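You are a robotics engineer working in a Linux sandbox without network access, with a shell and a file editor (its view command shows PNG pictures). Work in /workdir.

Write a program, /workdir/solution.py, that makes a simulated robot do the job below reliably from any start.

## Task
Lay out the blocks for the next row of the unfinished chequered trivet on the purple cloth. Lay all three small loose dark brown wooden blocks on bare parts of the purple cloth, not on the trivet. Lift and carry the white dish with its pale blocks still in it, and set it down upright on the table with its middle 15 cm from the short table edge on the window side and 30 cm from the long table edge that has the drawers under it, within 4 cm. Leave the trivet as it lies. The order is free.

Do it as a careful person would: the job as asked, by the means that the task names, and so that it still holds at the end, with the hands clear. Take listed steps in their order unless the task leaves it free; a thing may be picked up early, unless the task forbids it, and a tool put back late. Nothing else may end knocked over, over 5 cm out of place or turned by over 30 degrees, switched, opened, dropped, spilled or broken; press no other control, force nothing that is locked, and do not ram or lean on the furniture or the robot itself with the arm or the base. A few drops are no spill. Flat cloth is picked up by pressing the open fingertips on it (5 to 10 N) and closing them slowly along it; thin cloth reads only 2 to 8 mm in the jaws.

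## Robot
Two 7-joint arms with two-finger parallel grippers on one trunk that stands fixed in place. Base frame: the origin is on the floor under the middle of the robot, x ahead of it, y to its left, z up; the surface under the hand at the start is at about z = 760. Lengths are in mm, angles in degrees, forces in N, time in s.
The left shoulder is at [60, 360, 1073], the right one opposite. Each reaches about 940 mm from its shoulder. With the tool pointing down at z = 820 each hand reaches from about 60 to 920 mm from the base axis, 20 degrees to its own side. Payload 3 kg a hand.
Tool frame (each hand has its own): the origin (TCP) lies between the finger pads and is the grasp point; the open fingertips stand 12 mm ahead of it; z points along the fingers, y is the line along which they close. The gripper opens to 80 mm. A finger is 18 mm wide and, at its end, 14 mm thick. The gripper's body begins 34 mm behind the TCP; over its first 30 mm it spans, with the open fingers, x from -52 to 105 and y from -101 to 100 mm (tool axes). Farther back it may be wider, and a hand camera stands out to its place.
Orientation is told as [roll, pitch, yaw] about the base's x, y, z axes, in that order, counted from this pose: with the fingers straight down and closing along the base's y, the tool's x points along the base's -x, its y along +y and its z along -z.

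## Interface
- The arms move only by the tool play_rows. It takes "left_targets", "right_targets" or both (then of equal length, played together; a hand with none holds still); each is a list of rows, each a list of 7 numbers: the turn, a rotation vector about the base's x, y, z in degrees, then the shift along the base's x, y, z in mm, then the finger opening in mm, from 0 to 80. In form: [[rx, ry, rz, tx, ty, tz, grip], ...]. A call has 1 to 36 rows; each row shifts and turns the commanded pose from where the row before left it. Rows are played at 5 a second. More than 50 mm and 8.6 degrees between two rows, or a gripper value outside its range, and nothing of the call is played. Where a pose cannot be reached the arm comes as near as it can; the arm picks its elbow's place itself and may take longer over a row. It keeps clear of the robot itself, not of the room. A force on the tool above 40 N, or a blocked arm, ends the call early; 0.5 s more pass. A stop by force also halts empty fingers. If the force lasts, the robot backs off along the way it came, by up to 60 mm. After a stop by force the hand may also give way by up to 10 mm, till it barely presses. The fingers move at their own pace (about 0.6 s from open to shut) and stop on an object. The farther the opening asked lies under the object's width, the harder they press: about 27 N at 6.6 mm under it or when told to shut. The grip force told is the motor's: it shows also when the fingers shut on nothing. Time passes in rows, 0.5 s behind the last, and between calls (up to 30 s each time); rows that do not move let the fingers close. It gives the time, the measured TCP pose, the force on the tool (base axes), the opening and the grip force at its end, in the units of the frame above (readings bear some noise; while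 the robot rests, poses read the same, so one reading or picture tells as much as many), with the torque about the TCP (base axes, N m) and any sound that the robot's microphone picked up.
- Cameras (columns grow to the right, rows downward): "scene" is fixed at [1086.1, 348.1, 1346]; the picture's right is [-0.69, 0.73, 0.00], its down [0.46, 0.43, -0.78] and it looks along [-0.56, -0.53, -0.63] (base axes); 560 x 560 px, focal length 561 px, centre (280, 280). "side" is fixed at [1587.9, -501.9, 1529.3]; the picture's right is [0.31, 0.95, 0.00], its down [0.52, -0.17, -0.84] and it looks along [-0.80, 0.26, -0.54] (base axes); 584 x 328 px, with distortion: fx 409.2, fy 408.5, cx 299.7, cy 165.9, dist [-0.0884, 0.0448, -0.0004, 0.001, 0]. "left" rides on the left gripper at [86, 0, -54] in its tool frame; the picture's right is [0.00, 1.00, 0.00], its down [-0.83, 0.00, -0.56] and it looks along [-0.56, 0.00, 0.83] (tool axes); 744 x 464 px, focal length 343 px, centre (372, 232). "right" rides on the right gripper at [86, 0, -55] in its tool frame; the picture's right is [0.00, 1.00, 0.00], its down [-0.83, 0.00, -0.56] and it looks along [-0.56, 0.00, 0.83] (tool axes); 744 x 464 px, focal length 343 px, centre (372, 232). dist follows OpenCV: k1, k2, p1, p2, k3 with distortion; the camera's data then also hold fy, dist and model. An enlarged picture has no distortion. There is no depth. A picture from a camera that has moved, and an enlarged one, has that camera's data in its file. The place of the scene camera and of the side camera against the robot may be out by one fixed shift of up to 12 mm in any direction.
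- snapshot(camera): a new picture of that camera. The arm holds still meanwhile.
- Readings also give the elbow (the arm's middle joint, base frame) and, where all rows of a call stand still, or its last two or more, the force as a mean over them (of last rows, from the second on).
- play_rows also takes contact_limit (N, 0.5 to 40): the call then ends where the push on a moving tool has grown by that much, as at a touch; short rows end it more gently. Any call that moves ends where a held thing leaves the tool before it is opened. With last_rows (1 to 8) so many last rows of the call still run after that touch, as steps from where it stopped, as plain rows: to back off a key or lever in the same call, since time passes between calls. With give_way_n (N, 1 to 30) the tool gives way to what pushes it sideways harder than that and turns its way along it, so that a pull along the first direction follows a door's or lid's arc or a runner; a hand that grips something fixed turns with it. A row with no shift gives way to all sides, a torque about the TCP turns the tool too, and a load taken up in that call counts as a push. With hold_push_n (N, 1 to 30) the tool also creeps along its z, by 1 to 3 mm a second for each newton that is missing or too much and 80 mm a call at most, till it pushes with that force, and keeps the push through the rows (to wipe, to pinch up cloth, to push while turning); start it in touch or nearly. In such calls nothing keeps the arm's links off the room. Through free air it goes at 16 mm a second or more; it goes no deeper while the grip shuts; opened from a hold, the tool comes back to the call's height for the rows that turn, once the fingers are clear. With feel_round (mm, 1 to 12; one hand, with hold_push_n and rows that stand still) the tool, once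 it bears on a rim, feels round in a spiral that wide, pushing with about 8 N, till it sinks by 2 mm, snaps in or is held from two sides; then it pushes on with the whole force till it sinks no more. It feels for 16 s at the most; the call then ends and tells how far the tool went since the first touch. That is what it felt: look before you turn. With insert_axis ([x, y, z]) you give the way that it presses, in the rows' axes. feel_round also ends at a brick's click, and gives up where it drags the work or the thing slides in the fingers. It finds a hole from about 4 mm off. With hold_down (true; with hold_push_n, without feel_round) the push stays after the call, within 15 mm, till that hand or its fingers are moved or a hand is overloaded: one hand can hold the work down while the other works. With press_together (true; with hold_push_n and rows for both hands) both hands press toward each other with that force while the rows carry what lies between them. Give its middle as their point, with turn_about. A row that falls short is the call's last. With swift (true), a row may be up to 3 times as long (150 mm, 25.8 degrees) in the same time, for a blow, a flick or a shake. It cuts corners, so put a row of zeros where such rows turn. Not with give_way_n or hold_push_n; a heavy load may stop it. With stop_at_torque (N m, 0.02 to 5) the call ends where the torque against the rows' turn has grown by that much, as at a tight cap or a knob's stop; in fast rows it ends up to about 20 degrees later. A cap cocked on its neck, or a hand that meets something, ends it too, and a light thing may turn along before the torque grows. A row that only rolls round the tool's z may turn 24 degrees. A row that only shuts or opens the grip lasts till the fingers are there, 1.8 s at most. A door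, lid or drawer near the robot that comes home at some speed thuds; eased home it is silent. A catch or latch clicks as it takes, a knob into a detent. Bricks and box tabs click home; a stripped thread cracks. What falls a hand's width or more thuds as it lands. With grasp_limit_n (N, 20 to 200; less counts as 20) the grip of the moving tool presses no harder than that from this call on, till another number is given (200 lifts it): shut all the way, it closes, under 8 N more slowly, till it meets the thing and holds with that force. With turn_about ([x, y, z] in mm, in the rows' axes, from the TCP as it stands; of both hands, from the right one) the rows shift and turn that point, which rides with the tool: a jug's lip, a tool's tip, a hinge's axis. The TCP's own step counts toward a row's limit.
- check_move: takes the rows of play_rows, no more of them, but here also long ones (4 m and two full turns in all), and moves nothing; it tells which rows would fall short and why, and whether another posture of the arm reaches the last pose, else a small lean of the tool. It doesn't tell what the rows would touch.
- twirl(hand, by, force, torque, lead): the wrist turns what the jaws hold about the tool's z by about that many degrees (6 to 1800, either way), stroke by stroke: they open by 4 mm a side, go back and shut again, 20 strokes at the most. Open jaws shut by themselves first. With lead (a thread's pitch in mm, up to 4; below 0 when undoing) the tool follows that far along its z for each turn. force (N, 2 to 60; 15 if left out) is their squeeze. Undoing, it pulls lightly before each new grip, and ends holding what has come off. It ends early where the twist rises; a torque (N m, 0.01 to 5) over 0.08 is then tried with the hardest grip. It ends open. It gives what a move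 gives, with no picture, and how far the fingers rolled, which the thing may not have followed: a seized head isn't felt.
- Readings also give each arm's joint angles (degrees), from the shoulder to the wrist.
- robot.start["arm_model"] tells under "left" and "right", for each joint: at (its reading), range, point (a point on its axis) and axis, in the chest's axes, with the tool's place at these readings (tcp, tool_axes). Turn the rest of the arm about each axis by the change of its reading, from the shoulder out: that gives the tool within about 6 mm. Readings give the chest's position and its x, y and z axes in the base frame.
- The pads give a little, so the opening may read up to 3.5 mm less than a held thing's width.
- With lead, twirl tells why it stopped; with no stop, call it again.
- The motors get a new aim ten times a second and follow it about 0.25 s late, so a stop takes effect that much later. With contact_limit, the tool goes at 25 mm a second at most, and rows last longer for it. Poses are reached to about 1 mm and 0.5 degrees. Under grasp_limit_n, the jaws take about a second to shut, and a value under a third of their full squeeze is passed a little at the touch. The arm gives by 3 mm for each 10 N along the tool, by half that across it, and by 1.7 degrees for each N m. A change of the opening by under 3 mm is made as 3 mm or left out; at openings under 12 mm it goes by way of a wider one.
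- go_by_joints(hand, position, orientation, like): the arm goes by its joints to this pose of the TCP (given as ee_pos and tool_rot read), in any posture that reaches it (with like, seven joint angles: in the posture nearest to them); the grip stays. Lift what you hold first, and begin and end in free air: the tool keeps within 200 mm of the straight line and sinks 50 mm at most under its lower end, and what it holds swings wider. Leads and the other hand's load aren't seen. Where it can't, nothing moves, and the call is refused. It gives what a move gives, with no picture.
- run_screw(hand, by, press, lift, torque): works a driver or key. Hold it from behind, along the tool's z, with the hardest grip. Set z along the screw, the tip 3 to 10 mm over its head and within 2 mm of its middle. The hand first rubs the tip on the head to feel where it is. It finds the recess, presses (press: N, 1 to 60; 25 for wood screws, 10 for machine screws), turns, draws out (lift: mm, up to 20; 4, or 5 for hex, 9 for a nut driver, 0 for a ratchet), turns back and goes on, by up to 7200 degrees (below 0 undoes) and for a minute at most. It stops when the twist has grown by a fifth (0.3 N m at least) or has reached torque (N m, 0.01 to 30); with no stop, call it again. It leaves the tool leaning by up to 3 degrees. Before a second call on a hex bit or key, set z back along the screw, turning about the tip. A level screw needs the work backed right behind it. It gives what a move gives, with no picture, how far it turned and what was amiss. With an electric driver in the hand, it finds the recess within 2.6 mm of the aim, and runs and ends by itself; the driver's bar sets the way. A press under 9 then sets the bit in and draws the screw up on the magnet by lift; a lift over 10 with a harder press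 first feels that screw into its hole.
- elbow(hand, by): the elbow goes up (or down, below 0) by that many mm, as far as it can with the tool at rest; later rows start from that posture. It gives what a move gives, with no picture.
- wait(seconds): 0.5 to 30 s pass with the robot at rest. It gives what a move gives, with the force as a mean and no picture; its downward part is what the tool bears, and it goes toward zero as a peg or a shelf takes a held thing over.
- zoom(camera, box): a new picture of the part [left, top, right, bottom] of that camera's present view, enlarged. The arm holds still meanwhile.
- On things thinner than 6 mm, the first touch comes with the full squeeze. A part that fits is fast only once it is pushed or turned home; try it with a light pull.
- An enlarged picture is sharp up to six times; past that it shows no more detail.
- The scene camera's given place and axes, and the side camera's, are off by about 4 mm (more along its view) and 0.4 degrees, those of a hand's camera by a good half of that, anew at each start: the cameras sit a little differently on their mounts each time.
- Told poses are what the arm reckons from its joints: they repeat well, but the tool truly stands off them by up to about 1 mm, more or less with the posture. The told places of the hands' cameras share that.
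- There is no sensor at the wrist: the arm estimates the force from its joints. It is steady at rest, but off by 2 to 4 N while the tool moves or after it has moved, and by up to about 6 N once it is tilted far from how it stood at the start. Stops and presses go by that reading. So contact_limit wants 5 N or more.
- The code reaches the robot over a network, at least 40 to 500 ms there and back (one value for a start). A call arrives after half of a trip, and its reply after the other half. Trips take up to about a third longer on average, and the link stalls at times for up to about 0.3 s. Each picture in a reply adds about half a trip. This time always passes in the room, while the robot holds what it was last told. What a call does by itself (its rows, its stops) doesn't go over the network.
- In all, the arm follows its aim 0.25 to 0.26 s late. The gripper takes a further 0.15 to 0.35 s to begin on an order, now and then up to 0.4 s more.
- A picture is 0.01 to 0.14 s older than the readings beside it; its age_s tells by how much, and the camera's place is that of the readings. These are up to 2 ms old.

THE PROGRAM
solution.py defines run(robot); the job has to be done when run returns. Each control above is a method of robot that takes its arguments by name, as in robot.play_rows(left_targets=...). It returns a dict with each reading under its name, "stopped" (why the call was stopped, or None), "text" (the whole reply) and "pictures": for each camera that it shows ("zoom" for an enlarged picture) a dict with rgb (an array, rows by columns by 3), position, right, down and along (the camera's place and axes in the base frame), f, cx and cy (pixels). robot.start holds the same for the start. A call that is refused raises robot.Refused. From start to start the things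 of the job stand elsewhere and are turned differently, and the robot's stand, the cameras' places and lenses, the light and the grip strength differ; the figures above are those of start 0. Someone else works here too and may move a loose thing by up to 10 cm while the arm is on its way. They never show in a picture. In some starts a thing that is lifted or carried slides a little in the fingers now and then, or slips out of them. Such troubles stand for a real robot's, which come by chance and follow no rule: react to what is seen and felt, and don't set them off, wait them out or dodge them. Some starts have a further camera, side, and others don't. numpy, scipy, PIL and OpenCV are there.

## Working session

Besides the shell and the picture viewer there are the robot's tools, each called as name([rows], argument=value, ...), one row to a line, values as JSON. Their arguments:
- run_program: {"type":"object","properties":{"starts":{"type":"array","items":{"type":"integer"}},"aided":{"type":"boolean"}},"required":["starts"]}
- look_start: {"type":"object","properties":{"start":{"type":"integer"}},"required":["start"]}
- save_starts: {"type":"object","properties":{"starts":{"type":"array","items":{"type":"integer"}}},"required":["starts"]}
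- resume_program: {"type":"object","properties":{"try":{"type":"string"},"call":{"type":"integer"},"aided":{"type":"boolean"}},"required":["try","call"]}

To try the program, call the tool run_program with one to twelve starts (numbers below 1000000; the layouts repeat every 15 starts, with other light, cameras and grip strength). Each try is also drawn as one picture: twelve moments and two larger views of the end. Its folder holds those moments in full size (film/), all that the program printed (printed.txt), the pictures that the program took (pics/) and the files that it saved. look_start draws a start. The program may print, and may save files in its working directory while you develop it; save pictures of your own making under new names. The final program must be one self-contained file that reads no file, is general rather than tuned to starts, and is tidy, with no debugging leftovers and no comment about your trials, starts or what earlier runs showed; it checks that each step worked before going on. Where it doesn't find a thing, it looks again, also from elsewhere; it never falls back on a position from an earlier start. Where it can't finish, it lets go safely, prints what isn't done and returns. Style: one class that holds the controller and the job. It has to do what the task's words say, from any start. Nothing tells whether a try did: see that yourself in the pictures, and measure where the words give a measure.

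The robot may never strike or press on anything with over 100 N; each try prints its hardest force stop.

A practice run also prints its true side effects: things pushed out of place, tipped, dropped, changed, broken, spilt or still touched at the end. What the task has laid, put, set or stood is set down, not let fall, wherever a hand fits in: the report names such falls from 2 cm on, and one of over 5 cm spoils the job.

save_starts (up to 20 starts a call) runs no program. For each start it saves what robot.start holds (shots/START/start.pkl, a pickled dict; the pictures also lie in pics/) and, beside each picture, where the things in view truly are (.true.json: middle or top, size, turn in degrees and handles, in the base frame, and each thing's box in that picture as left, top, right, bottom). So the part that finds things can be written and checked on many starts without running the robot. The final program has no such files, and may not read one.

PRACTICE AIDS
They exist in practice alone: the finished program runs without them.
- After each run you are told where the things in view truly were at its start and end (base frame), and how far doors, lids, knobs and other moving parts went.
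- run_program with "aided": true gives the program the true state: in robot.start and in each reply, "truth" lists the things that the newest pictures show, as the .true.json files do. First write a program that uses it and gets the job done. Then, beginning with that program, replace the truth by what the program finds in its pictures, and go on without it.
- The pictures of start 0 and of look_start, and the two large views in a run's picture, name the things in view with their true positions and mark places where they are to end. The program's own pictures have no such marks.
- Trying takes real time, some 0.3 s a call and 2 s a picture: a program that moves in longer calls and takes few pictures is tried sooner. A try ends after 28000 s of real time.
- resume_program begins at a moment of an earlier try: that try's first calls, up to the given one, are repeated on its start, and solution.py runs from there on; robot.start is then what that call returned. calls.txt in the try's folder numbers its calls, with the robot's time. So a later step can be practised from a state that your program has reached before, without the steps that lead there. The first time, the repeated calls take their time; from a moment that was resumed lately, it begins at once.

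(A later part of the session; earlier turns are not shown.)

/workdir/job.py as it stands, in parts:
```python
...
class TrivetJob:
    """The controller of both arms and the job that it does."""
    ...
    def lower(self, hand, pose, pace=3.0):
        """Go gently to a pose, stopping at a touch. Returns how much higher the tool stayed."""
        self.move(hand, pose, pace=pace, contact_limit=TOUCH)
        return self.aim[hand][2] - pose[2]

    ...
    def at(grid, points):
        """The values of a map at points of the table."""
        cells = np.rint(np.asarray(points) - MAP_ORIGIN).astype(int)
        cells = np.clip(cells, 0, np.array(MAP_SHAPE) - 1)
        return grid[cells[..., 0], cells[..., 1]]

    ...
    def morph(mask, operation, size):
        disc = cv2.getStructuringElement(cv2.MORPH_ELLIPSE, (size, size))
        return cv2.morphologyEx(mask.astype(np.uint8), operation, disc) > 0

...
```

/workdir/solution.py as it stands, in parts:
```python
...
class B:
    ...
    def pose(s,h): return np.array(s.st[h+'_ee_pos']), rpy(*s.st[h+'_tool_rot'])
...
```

```bash
cd /workdir; sed -n 345,650p job.py
```

```text
                    for twist in (-75, -25, 25, 75)]
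        pairs = [(a, b, *self.match_mat(a, b, xy)) for a, b in zip(pictures, pictures[1:])]
        pairs = [pair for pair in pairs if len(pair[2]) >= 6]

        def misfit(error):
            gaps = [self.apply(np.linalg.inv(self.homography(a, TABLE_Z, error)), in_a)
                    - self.apply(np.linalg.inv(self.homography(b, TABLE_Z, error)), in_b)
                    for a, b, in_a, in_b in pairs]
            return np.r_[np.concatenate(gaps).ravel(), error[:3] / 3, error[3:] / 0.15]

        if len(pairs) >= 2:
            error = least_squares(misfit, np.zeros(6), loss="soft_l1").x
            if np.linalg.norm(error[:3]) < 14:
                self.mount_error[hand] = error

    def match_mat(self, first, second, xy):
        """Pixels of two pictures that show the same points of the mat round xy."""
        cell, half, search = 0.5, 30, 14
        origin, shape = xy - 100, (400, 400)
        (a, seen_a), (b, seen_b) = (self.plan_view(picture, TABLE_Z, origin, shape, cell)
                                    for picture in (first, second))
        usable = seen_a & seen_b & self.is_mat(cv2.blur(a, (5, 5)))
        a, b = (red - cv2.GaussianBlur(red, (0, 0), 8) for red in (a[..., 0], b[..., 0]))
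        reach = half + search
        matches = []
        for i, j in itertools.product(range(reach, shape[0] - reach, 24), repeat=2):
            window = np.s_[i - reach:i + reach + 1, j - reach:j + reach + 1]
            if usable[window].mean() > 0.97:
                fit = cv2.matchTemplate(b[window], a[i - half:i + half + 1, j - half:j + half + 1],
                                        cv2.TM_CCOEFF_NORMED)
                shift = np.array(np.unravel_index(fit.argmax(), fit.shape)) - search
                if fit.max() > 0.6 and abs(shift).max() < search:
                    matches.append([(i, j), (i, j) + shift])
        points = origin + cell * np.reshape(matches, (-1, 2, 2))
        return (self.apply(self.homography(first, TABLE_Z), points[:, 0]),
                self.apply(self.homography(second, TABLE_Z), points[:, 1]))

    def clear_place(self, near, room, allowed=lambda xy: True):
        """The allowed point nearest to near that has so much bare mat all round."""
        points = self.points_of(self.room_in(self.plain) >= room)
        points = points[(points % 10 == 0).all(axis=1)]
        for xy in points[np.argsort(np.linalg.norm(points - near, axis=1))]:
            if allowed(xy) and all(np.linalg.norm(xy - block.xy) > 55 for block in self.blocks):
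                return xy
        return None

    # ------------------------------------------------------------------ finding the table's corner

    def find_corner(self):
        """Measure the corner between the short edge before the robot and the long edge at its left."""
        table = self.patches(self.morph(self.plain, cv2.MORPH_OPEN, 31))
        if not table:
            return False
        points = self.points_of(table[0])
        corner = points[np.argmax(points @ [-1, 1])]
        for attempt in range(4):
            view = self.look_at(corner + [25 + 10 * attempt, -50], 330, "left", [0])
            edges = [self.fit_edge(view, axis, corner) for axis in (0, 1)]
            if all(edge is not None for edge in edges):
                normals = np.array([normal for normal, _ in edges])
                found = np.linalg.solve(normals, [offset for _, offset in edges])
                settled = np.linalg.norm(found - corner) < 35
                corner = found
                if settled and abs(normals[0] @ normals[1]) < 0.08:
                    self.corner, self.inward = corner, normals
                    return True
        return False

    def fit_edge(self, view, axis, corner):
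        """The inward normal and offset of the table's near (axis 0) or left (axis 1) edge."""
        red, green, blue = np.moveaxis(cv2.blur(view.rgb, (3, 3)), -1, 0)
        brown = self.morph((red > 1.45 * np.maximum(green, blue)) & view.seen, cv2.MORPH_CLOSE, 7)
        table = self.patches(self.morph(brown, cv2.MORPH_OPEN, 15))
        if not table:
            return None
        outward = np.array([-1, 0] if axis == 0 else [0, 1])
        beyond = np.roll(~table[0] & (self.room_in(view.seen) > 10), -outward, (0, 1))
        points = self.points_of(table[0] & beyond)
        along = abs(points - corner)[:, 1 - axis]
        points = points[(along > 20) & (along < 260) & (abs(points - corner)[:, axis] < 120)]
        if len(points) < 60:
            return None
        dx, dy, x, y = cv2.fitLine(points.astype(np.float32), cv2.DIST_L1, 0, 0.01, 0.01).ravel()
        normal = np.array([dy, -dx]) * np.sign(np.array([dy, -dx]) @ -outward)
        straight = np.mean(abs((points - [x, y]) @ normal) < 4) > 0.6
        return (normal, normal @ [x, y]) if straight else None

    # ------------------------------------------------------------------ finding the cloth and blocks

    def find_cloth(self):
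        """Map the cloth's outline and the trivet on it."""
        for distance in (270, 330):
            parts = self.patches(self.morph(self.purple, cv2.MORPH_CLOSE, 9), 2000)
            if not parts:
                return False
            points = self.points_of(parts[0])
            view = self.look_at((points.min(axis=0) + points.max(axis=0)) / 2, distance, "right")
            parts = self.patches(self.morph(view.cloth, cv2.MORPH_CLOSE, 9), 400)
            if not parts:
                continue
            cells = np.argwhere(np.any(parts, axis=0))[:, ::-1].astype(np.int32)
            outline = cv2.fillConvexPoly(np.zeros(MAP_SHAPE, np.uint8), cv2.convexHull(cells), 1) > 0
            covered = self.patches(self.morph(outline & ~view.cloth, cv2.MORPH_OPEN, 9), 3000)
            if covered and self.room_in(view.seen)[outline].min() > 3:
                self.outline = outline
                self.trivet = self.morph(covered[0], cv2.MORPH_CLOSE, 15)
                return True
        return False

    @staticmethod
    def local_median(values, valid, low, high):
        """The median of the valid values within 30 cells, or of all of them where few are near."""
        scaled = np.clip((values - low) / (high - low) * 255, 0, 255).astype(np.uint8)
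        overall = np.median(scaled[valid])
        scaled[~valid] = np.indices(values.shape).sum(axis=0)[~valid] % 2 * 255
        median = cv2.medianBlur(scaled, 61).astype(np.float32)
        median[cv2.blur(valid.astype(np.float32), (61, 61)) < 0.1] = overall
        return median / 255 * (high - low) + low

    def block_mask(self, length, width, angle, radius, cell=1.0):
        x, y = cell * np.mgrid[-radius:radius + 1, -radius:radius + 1]
        c, s = self.heading(angle)
        return (abs(c * x + s * y) <= length / 2) & (abs(c * y - s * x) <= width / 2)

    def find_blocks(self, view):
        """Dark blocks: patches of their size that are duller and less orange than the mat."""
        if view.mat.sum() < 2000:
            return []
        chroma, hue, _ = self.colours(cv2.GaussianBlur(view.rgb, (0, 0), 0.8))
        tone = (chroma - self.local_median(chroma, view.mat, 1, 6)
                + 3 * (hue - self.local_median(hue, view.mat, -0.6, 1)))
        tone = np.where(view.cloth | ~view.seen, 0, np.clip(tone, -1.5, 0.3)).astype(np.float32)
        tone = cv2.GaussianBlur(tone, (0, 0), 1)
        score = np.min([cv2.dilate(tone, self.block_mask(17, 6, angle, 9).astype(np.uint8))
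                        for angle in range(0, 180, 15)], axis=0)
        count, _, stats, centres = cv2.connectedComponentsWithStats((score < -0.33).astype(np.uint8))
        blocks = []
        for i in range(1, count):
            xy = centres[i][::-1] + MAP_ORIGIN
            if stats[i, cv2.CC_STAT_AREA] < 500 and not self.at(self.trivet, xy):
                block = self.fit_block(view, xy)
                if block and all(np.linalg.norm(block.xy - other.xy) > 10 for other in blocks):
                    blocks.append(block)
        return blocks

    def fit_block(self, view, xy):
        """Fit a block's top face near xy; None if no block lies free there."""
        cell, radius, z = 0.5, 44, TABLE_Z + BLOCK_HEIGHT - 1
        if self.at(self.outline, xy):
            z += CLOTH_THICKNESS
        origin = xy - 36
        rgb, seen = self.plan_view(view.picture, z, origin, (145, 145), cell)
        rgb = cv2.GaussianBlur(rgb, (0, 0), 1)
        _, hue, redness = self.colours(rgb)
        _, mat_hue, mat_redness = self.colours(np.median(view.rgb[view.mat], axis=0))
        tone = redness - mat_redness + 2 * (hue - mat_hue)
        around = origin + cell * np.moveaxis(np.indices(seen.shape), 0, -1)
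        mat = self.at(view.mat, around)
        if mat.mean() > 0.2:
            tone -= np.median(tone[mat])
        purple = self.is_purple(rgb) & self.at(self.morph(view.cloth, cv2.MORPH_DILATE, 9), around)
        tone = np.where(purple | ~seen, 0.05, np.clip(tone, -0.5, 0.05)).astype(np.float32)
        sight = np.r_[xy, z] - view.picture["position"]
        foot = sight[:2] / sight[2] * (BLOCK_HEIGHT - 2) / cell
        best = (np.inf,)
        for angle in range(0, 180, 3):
            top = self.block_mask(BLOCK_LENGTH - 0.5, BLOCK_WIDTH - 0.5, angle, radius, cell)
            body = np.any([np.roll(top, np.rint(share * foot).astype(int), (0, 1))
                           for share in (0, 0.5, 1)], axis=0)
            ring = self.morph(body, cv2.MORPH_DILATE, 13) & ~body
            fit = cv2.matchTemplate(tone, np.float32(top / top.sum() - ring / ring.sum()), cv2.TM_CCORR)
            if fit.min() < best[0]:
                best = (fit.min(), np.unravel_index(fit.argmin(), fit.shape), angle)
        block = Block(origin + cell * (np.array(best[1]) + radius), float(best[2]), -float(best[0]))
        circle = block.xy + 24 * self.heading(np.arange(0, 360, 10)).T
        free = self.at((view.mat | view.cloth) & ~self.trivet, circle).mean() > 0.55
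        face = self.at(view.rgb, self.rectangle(block.xy, block.angle, 16, 6))
        dark = np.median(face[:, 0]) < 1.15 * np.median(view.rgb[view.mat][:, 0])
        whole = self.at(view.seen, self.rectangle(block.xy, block.angle, 31, 19)).all()
        apart = not self.at(self.trivet, block.xy)
        return block if block.contrast > 0.2 and free and dark and whole and apart else None

    def is_laid(self, block):
        points = self.rectangle(block.xy, block.angle, BLOCK_LENGTH - 2, BLOCK_WIDTH - 2)
        return self.at(self.outline & ~self.trivet, points).all()

    def laid_blocks(self):
        return [block for block in self.blocks if self.is_laid(block)]

    def loose_blocks(self):
        return [block for block in self.blocks
                if not self.is_laid(block) and not self.at(self.trivet, block.xy)]

    def block_near(self, xy, within):
        near = [block for block in self.blocks if np.linalg.norm(block.xy - xy) < within]
        return min(near, key=lambda block: np.linalg.norm(block.xy - xy), default=None)

    def look_at_cloth(self):
        """Look closely at the widest bare part of the cloth and at the blocks laid so far."""
        wide = self.morph(self.outline & ~self.trivet, cv2.MORPH_OPEN, 31)
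        parts = self.patches(wide) or [self.outline]
        return self.look_at(self.points_of(parts[0]).mean(axis=0), 190, "right")

    # ------------------------------------------------------------------ planning for the blocks

    def choose_spot(self, view, count):
        """Where the next block goes, so that it and those after it have the most room."""
        bare = self.room_in(self.morph(view.cloth, cv2.MORPH_OPEN, 3) & self.outline)
        raised = self.morph(self.outline, cv2.MORPH_ERODE, 9) & ~view.cloth
        clear = self.room_in(~self.morph(raised, cv2.MORPH_OPEN, 3))
        centres = self.points_of(bare > BLOCK_WIDTH / 2)
        centres = centres[(centres % 2 == 0).all(axis=1)]
        centres = centres[np.linalg.norm(centres - self.shoulder("right")[:2], axis=1) < 840]
        (_, _), _, tilt = cv2.minAreaRect(self.points_of(self.outline).astype(np.float32))
        spots, outlines, room = [], [], []
        for angle in (tilt, tilt - 90):
            block = self.rectangle(centres, angle, BLOCK_LENGTH, BLOCK_WIDTH)
            fingers = self.fingertips(centres, angle, BLOCK_WIDTH + 2 * RELEASE_PLAY)
            margin = np.minimum(self.at(bare, block).min(axis=1), self.at(clear, fingers).min(axis=1))
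            for i in np.flatnonzero(margin > 1):
                if self.placings("right", centres[i], angle, -15):
                    spots.append(Block(centres[i], angle, 0.0))
                    outlines.append(np.concatenate([block[i], fingers[i]]))
                    room.append(margin[i])
        if not spots:
            return None
        gaps = np.array([self.gap_to_block(np.array(outlines), spot.xy, spot.angle).min(axis=1)
                         for spot in spots])
        for wanted in range(count, 0, -1):
            margin, first = self.roomiest(np.array(room), gaps, wanted)
            if margin > 1:
                return spots[first]
        return None

    def roomiest(self, room, gaps, count):
        """The largest margin that so many spots can have together, and the first of them."""
        if count == 1:
            return room.max(), room.argmax()
        best, first = 0.0, None
        for i in np.argsort(-room):
            if room[i] <= best:
                break
            margin, _ = self.roomiest(np.minimum(np.minimum(room, room[i]), gaps[i]), gaps, count - 1)
            if margin > best:
                best, first = margin, i
        return best, first

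    @staticmethod
    def touch_height(pitch):
        """The height of the TCP at which the fingertips meet the table."""
        lean = np.radians(pitch)
        return TABLE_Z + FINGER_TIP * np.cos(lean) + FINGER_WIDTH / 2 * abs(np.sin(lean))

    def placings(self, hand, xy, angle, pitch):
        """The poses in which a hand with this pitch reaches a spot with the tool along the angle."""
        poses = [np.r_[xy, self.touch_height(pitch), 0, pitch, yaw]
                 for yaw in self.yaws(hand, xy, angle, 180)]
        return [pose for pose in poses if self.stretch(hand, pose) < EASY_STRETCH + 6]

    def grasps(self, block, awkward):
        """Ways to take a block, the best first.

        Plain ones close across its middle. Awkward ones may also close along it, askew or off its
        middle, where the closing jaw sweeps it in: that reaches farther and into tight places.
        """
        clear = self.room_in(self.plain | self.purple
                             | (np.hypot(*(np.indices(MAP_SHAPE).T + MAP_ORIGIN - block.xy).T) < 17))
        others = [other for other in self.blocks if other is not block]
        ways = [(0, 0, 0, 0)]
        if awkward:
            ways = itertools.product((0, 90), (0, -12, 12), (0, -12, 12, -22, 22), (0, -3, 3))
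        found = []
        for quarter, skew, aside, short in ways:
            width = BLOCK_LENGTH if quarter else BLOCK_WIDTH
            opening = min(width + 2 * abs(aside) + (18 if skew else 14), 80)
            angle = block.angle + quarter + skew
            xy = block.xy + aside * self.heading(angle + 90) + short * self.heading(angle)
            tips = self.fingertips(xy, angle, opening)
            gap = min([self.gap_to_block(tips, other.xy, other.angle).min() for other in others] + [9])
            cost = (quarter / 9 + abs(skew) + abs(aside) / 2 + 3 * abs(short)
                    + 15 * max(4 - gap, 0) + 10 * max(3 - self.at(clear, tips).min(), 0))
            for hand, pitch in itertools.product(HANDS, (0, -8, -15, -21, 8, 15, 25, 33, 39, 44)):
                if np.linalg.norm(xy - self.shoulder(hand)[:2]) > 900:
                    continue
                for yaw in self.yaws(hand, xy, angle, 180):
                    pose = np.r_[xy, self.touch_height(pitch), 0, pitch, yaw]
                    strain = self.stretch(hand, pose) - EASY_STRETCH
                    if strain < FULL_STRETCH - EASY_STRETCH - 1:
                        effort = abs(pitch) / 2 + 2 * max(strain, 0) + abs(yaw - self.bearing(hand, xy)) / 20
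                        found.append(Grasp(hand, pose, opening, width, cost + effort))
        return sorted(found, key=lambda grasp: grasp.cost)

    def plan_transfer(self, block, spot):
        """A grasp and the pose to carry it to: on the spot, or else where the other hand gets at it."""
        direct = [(grasp.cost + abs(place[5] - grasp.pose[5]) / 20, grasp, place)
                  for grasp in self.grasps(block, awkward=False)
                  for place in self.placings(grasp.hand, spot.xy, spot.angle, grasp.pose[4])]
        cost, grasp, place = min(direct, key=lambda plan: plan[0], default=(np.inf, None, None))
        if cost < 50:
            return grasp, place
        for first in self.grasps(block, awkward=True)[:10]:
            def placed(xy):
                return np.r_[xy, first.pose[2:5], first.pose[5] + self.bearing(first.hand, xy)
                             - self.bearing(first.hand, first.pose)]

            def handy(xy):
```

View /workdir/start0/pics/000_scene.png

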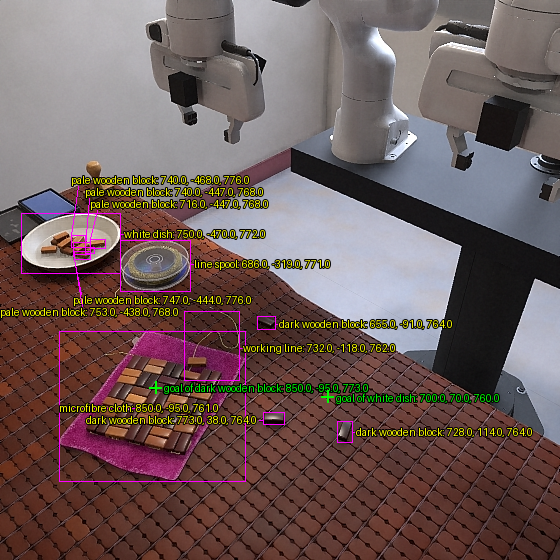

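```bash
cd /workdir; sed -n 312,346p job.py; cat solution.py | head -50; cat mont.py
```

```text
                    + 2 * max(self.stretch(hand, pose) - EASY_STRETCH, 0))
            if cost < least:
                best, least = pose, cost
        return self.within_reach(hand, best)

    def look_at(self, xy, distance, hand=None, yaws=None):
        hand = hand or self.nearer_hand(xy)
        self.travel(hand, self.view_pose(hand, np.asarray(xy, float), distance, yaws))
        return self.look(hand)

    def nearer_hand(self, xy):
        """The hand that is out already if the point is well within its reach, else the nearer."""
        distance = {hand: np.linalg.norm(xy - self.shoulder(hand)[:2]) for hand in HANDS}
        if self.active and distance[self.active] < 800:
            return self.active
        return min(HANDS, key=distance.get)

    def survey(self, attempt=0, until=lambda: False):
        """Look over all that the arms reach; each further attempt does so from other places."""
        shift = 55 * self.heading(140 * attempt) * (attempt > 0)
        for hand in ("left", "right"):
            for x, y in ((620, 340), (820, 340), (820, 100), (620, 100))[::SIDE[hand]]:
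                xy = np.array([x, SIDE[hand] * y - 30]) + shift
                self.note_dish(self.look_at(xy, 300, hand, [(0, 25, -25)[attempt % 3]]))
                if until():
                    return

    def calibrate(self, hand):
        """Find how the camera really sits, from views of the mat with the wrist turned."""
        xy = self.clear_place(np.array([660.0, SIDE[hand] * 130.0]), 70)
        if xy is None:
            return
        pictures = [self.look_at(xy, 190, hand, [self.bearing(hand, xy) + twist]).picture
                    for twist in (-75, -25, 25, 75)]
        pairs = [(a, b, *self.match_mat(a, b, xy)) for a, b in zip(pictures, pictures[1:])]
import numpy as np, cv2
from scipy.spatial.transform import Rotation as Rot
R0=np.diag([-1.,1.,-1.])
def rpy(r,p,y): return Rot.from_euler('xyz',[r,p,y],degrees=True)
class B:
    def __init__(s,robot):
        s.r=robot; s.st=robot.start; s.grip={'left':80.,'right':80.}
    def pose(s,h): return np.array(s.st[h+'_ee_pos']), rpy(*s.st[h+'_tool_rot'])
    def rows(s,h,p,R,grip=None,step=40,astep=7):
        p0,Rc=s.pose(h)
        if grip is not None: s.grip[h]=grip
        d=np.array(p,float)-p0; rv=(R*Rc.inv()).as_rotvec(degrees=True)
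        n=int(max(1,np.ceil(np.linalg.norm(d)/step),np.ceil(np.linalg.norm(rv)/astep)))
        return [[*map(float,rv/n),*map(float,d/n),s.grip[h]]]*n
    def go(s,h,p,R,grip=None,step=40,astep=7,**k):
        rows=s.rows(h,p,R,grip,step,astep)
        while rows:
            s.st=s.r.play_rows(**{h+'_targets':rows[:36]},**k); rows=rows[36:]
            if s.st['stopped']: print('STOP',s.st['stopped']); break
        print(h,'aim',np.round(p,1),'at',s.st[h+'_ee_pos'],s.st[h+'_tool_rot'],'F',s.st[h+'_ft_force'],'M',s.st[h+'_moment'],'w',s.st[h+'_width'],s.st[h+'_grip_force'],list(s.st['pictures']))
        return s.st
def proj(c,P):
    d=np.asarray(P,float)-c['position']; z=d@c['along']
    return np.array([c['cx']+c['f']*(d@c['right'])/z,c['cy']+c['f']*(d@c['down'])/z])
def tilt(az,t,yaw):
    a=np.radians(az)
    return Rot.from_rotvec(np.radians(t)*np.array([np.sin(a),-np.cos(a),0]))*rpy(0,0,yaw)
def wrist(h,p,R):
    S=np.array([60,360 if h=='left' else -360,1073.])
    z=R.apply([0,0,-1]); v=np.array(p)-207*z-S
    a=v@z; return np.hypot(a,np.linalg.norm(v-a*z)-88)
def show(r,name):
    print('   ',[(t['centre'],t.get('yaw'),t.get('tilt'),t.get('foot_top_z')) for t in r['truth'] if t['name']==name])
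import json
def view(h,P,dist,yaw=None):
    S=np.array([60,360 if h=='left' else -360])
    if yaw is None: yaw=0
    for pitch in (24,18,12,6,0,-6,-12):
        R=rpy(0,pitch,yaw); M=R.as_matrix()@R0
        d=np.array([-.56,0,.83])-.15*np.array([-.83,0,-.56]); d/=np.linalg.norm(d)
        p=np.array([P[0],P[1],760])-M@(d*dist+np.array([86,0,-54]))
        if wrist(h,p,R)<705: break
    return p,R
def run(robot):
    b=B(robot)
    blocks={tuple(t['centre']):t for t in robot.start['truth'] if t['name']=='dark wooden block'}
    cloth=[t for t in robot.start['truth'] if 'cloth' in t['name']][0]['centre']
    log=[]
    def snap(h,tag):
        r=robot.snapshot(camera=h); log.append((tag,h,r['truth'])); json.dump(log,open('log.json','w'))
import sys
from PIL import Image
out=sys.argv[1]; cols=int(sys.argv[2]); ims=[Image.open(f).convert('RGB') for f in sys.argv[3:]]
w=max(i.size[0] for i in ims); h=max(i.size[1] for i in ims)
M=Image.new('RGB',(w*cols,h*((len(ims)+cols-1)//cols)))
for i,im in enumerate(ims): M.paste(im,((i%cols)*w,(i//cols)*h))
M.save(out)
```

```bash
cd /workdir; python - <<'E'
s=open('job.py').read()
s=s.replace("""                self.trivet = self.morph(covered[0], cv2.MORPH_CLOSE, 15)
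                return True""","""                self.trivet = self.morph(covered[0], cv2.MORPH_CLOSE, 15)
                near_cloth = self.morph(outline, cv2.MORPH_DILATE, 21)
                self.blocks = [old for old in self.blocks if not self.at(near_cloth, old.xy)]
                return True""")
s=s.replace("(score < -0.33)","(score < -0.38)").replace("block.contrast > 0.2 and","block.contrast > 0.24 and")
open('job.py','w').write(s)
E
cat > wrap.py <<'E'


# ---------------------------------------------------------------- development wrapper
import json, time, traceback, pickle
_log = open('trace.txt', 'w')
def _p(*a):
    print(*a, file=_log, flush=True)
def _f(v):
    if isinstance(v, Block): return f"B({v.xy.round(1)},{v.angle:.0f},{v.contrast:.2f})"
    if isinstance(v, Grasp): return f"G({v.hand},{v.pose.round(1)},o{v.opening:.0f},c{v.cost:.0f})"
    if isinstance(v, View): return "view"
    if isinstance(v, np.ndarray): return str(v.round(1)) if v.size < 10 else 'arr'
    if isinstance(v, (list, tuple)): return '[' + ', '.join(_f(x) for x in v) + ']'
    if isinstance(v, float): return f"{v:.1f}"
    if callable(v): return 'fn'
    return str(v)
class _Spy:
    def __init__(s, r):
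        s.r = r; s.start = r.start; s.n = 0; s.pics = 0; s.truth = {}; s.log = []
    def __getattr__(s, k):
        v = getattr(s.r, k)
        if k == 'Refused' or not callable(v): return v
        def call(**kw):
            out = v(**kw); s.n += 1
            if k == 'play_rows':
                h = 'left' if 'left_targets' in kw else 'right'
                _p(f"      #{s.n} t{out['time']} {h} n{len(kw[h+'_targets'])} {out[h+'_ee_pos']} {out[h+'_tool_rot']} w{out[h+'_width']} F{out[h+'_ft_force']} M{out[h+'_moment']} {out['stopped'] or ''}",
                   ' '.join(l for l in out['text'].splitlines() if any(w in l.lower() for w in ('sound', 'heard', 'short', 'slid', 'left the'))))
            else:
                _p(f"      #{s.n} {k} {kw}")
            if 'truth' in out and k in ('snapshot', 'zoom'):
                s.log.append((s.n, kw.get('camera'), out['truth'])); json.dump(s.log, open('log.json', 'w'))
                _p("        truth", [(*t['centre'], t.get('yaw'), t.get('tilt')) for t in out['truth'] if t['name'] in ('dark wooden block', 'white dish')])
            return out
        return call
def _wrap(name):
    f = getattr(TrivetJob, name)
    def g(self, *a, **k):
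        _p(f"> {name}", _f(a)); t = time.process_time()
        r = f(self, *a, **k)
        extra = _f(self.blocks) if name == 'look' else _f(self.mount_error[a[0]]) if name == 'calibrate' else _f([self.corner, self.inward]) if name == 'find_corner' else ''
        _p(f"< {name} = {_f(r)} {extra} cpu{time.process_time() - t:.1f}")
        return r
    setattr(TrivetJob, name, g)
for _n in 'look calibrate find_corner find_cloth choose_spot plan_transfer pick_block carry_block set_block_down find_dish plan_dish pick_dish set_dish_down survey lay_blocks move_dish check_hold'.split():
    if hasattr(TrivetJob, _n): _wrap(_n)
def run(robot):
    np.set_printoptions(suppress=True)
    job = TrivetJob(_Spy(robot))
    try:
        job.run()
    except Exception:
        _p(traceback.format_exc()); print(traceback.format_exc()[-900:])
    cv2.imwrite('maps.png', np.dstack([job.plain * 120 + job.trivet * 130, job.purple * 255, job.outline * 200]).astype(np.uint8))
E
cat > mkdev.sh <<'E'
cat /workdir/job.py /workdir/wrap.py > /workdir/solution.py
E
sh mkdev.sh; python -c "import ast;ast.parse(open('solution.py').read())"
```

```text
(no output)
```

run_program(starts=[0], aided=true)

```text
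start 0: the program ran to its end; ended at 369 s after 170 calls; force stops 0; side effects: none; picture: runs/008_start0/film.png
truly, at the start (base frame, mm): dark wooden block middle [728.0, 114.0, 764.0], turned -158.0 degrees; microfibre cloth middle [850.0, -95.0, 761.0], its own corners [[910.0, 15.0, 762.0], [727.0, -61.0, 762.0], [789.0, -207.0, 762.0], [974.0, -126.0, 762.0]], 100% lying open; dark wooden block middle [773.0, 38.0, 764.0], turned -49.0 degrees; dark wooden block middle [655.0, -91.0, 764.0], turned -81.0 degrees; white dish middle [750.0, -470.0, 772.0], turned 180.0 degrees; bamboo mat top [1300.0, -261.0, 760.0], turned 180.0 degrees; line spool middle [686.0, -319.0, 771.0], turned 180.0 degrees; threading needle middle [690.0, -193.0, 761.0], turned -80.0 degrees; spool line middle [745.0, -333.0, 764.0]; working line middle [732.0, -118.0, 762.0]; pale wooden block middle [716.0, -447.0, 768.0], turned -33.0 degrees; pale wooden block middle [747.0, -444.0, 776.0], turned 7.0 degrees; pale wooden block middle [740.0, -447.0, 768.0], turned -69.0 degrees; pale wooden block middle [753.0, -438.0, 768.0], turned -68.0 degrees; pale wooden block middle [740.0, -468.0, 776.0], turned 32.0 degrees; pale wooden block middle [736.0, -476.0, 768.0], turned -69.0 degrees
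truly, at the end (base frame, mm): dark wooden block middle [752.0, -67.0, 768.0], turned -156.0 degrees; microfibre cloth middle [850.0, -95.0, 761.0], its own corners [[910.0, 15.0, 762.0], [727.0, -61.0, 762.0], [788.0, -206.0, 762.0], [974.0, -126.0, 762.0]], 100% lying open; dark wooden block middle [777.0, -149.0, 767.0], turned -67.0 degrees; dark wooden block middle [798.0, -168.0, 767.0], turned -157.0 degrees; white dish middle [707.0, 75.0, 772.0], turned -177.0 degrees; rubber stamp middle [615.0, -600.0, 797.0], turned 180.0 degrees; ink pad middle [749.0, -620.0, 768.0], turned -90.0 degrees; line spool middle [686.0, -319.0, 771.0], turned 180.0 degrees; spool line middle [745.0, -333.0, 764.0]
truly, parts that move: block pair turns from 0 (shut) to 16 (open) degrees: 0.1 at the start, 0.1 to 0.1 on the way, 0.1 at the end; block pair turns from 0 (shut) to 16 (open) degrees: -1.5 at the start, -1.5 to -1.5 on the way, -1.5 at the end; block pair turns from 0 (shut) to 16 (open) degrees: 0 at the start, 0 to 0.1 on the way, 0.1 at the end; block pair turns from 0 (shut) to 16 (open) degrees: -0.1 at the start, -0.1 to -0 on the way, -0 at the end; block pair turns from 0 (shut) to 16 (open) degrees: 0.1 at the start, 0.1 to 0.1 on the way, 0.1 at the end; block pair turns from 0 (shut) to 16 (open) degrees: -0.1 at the start, -0.1 to -0 on the way, -0 at the end; block pair turns from 0 (shut) to 16 (open) degrees: -0.8 at the start, -0.8 to -0.8 on the way, -0.8 at the end; block pair turns from 0 (shut) to 16 (open) degrees: 0 at the start, 0 to 0 on the way, 0 at the end
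Done: the blocks lie on the cloth and the dish stands at its place.
```

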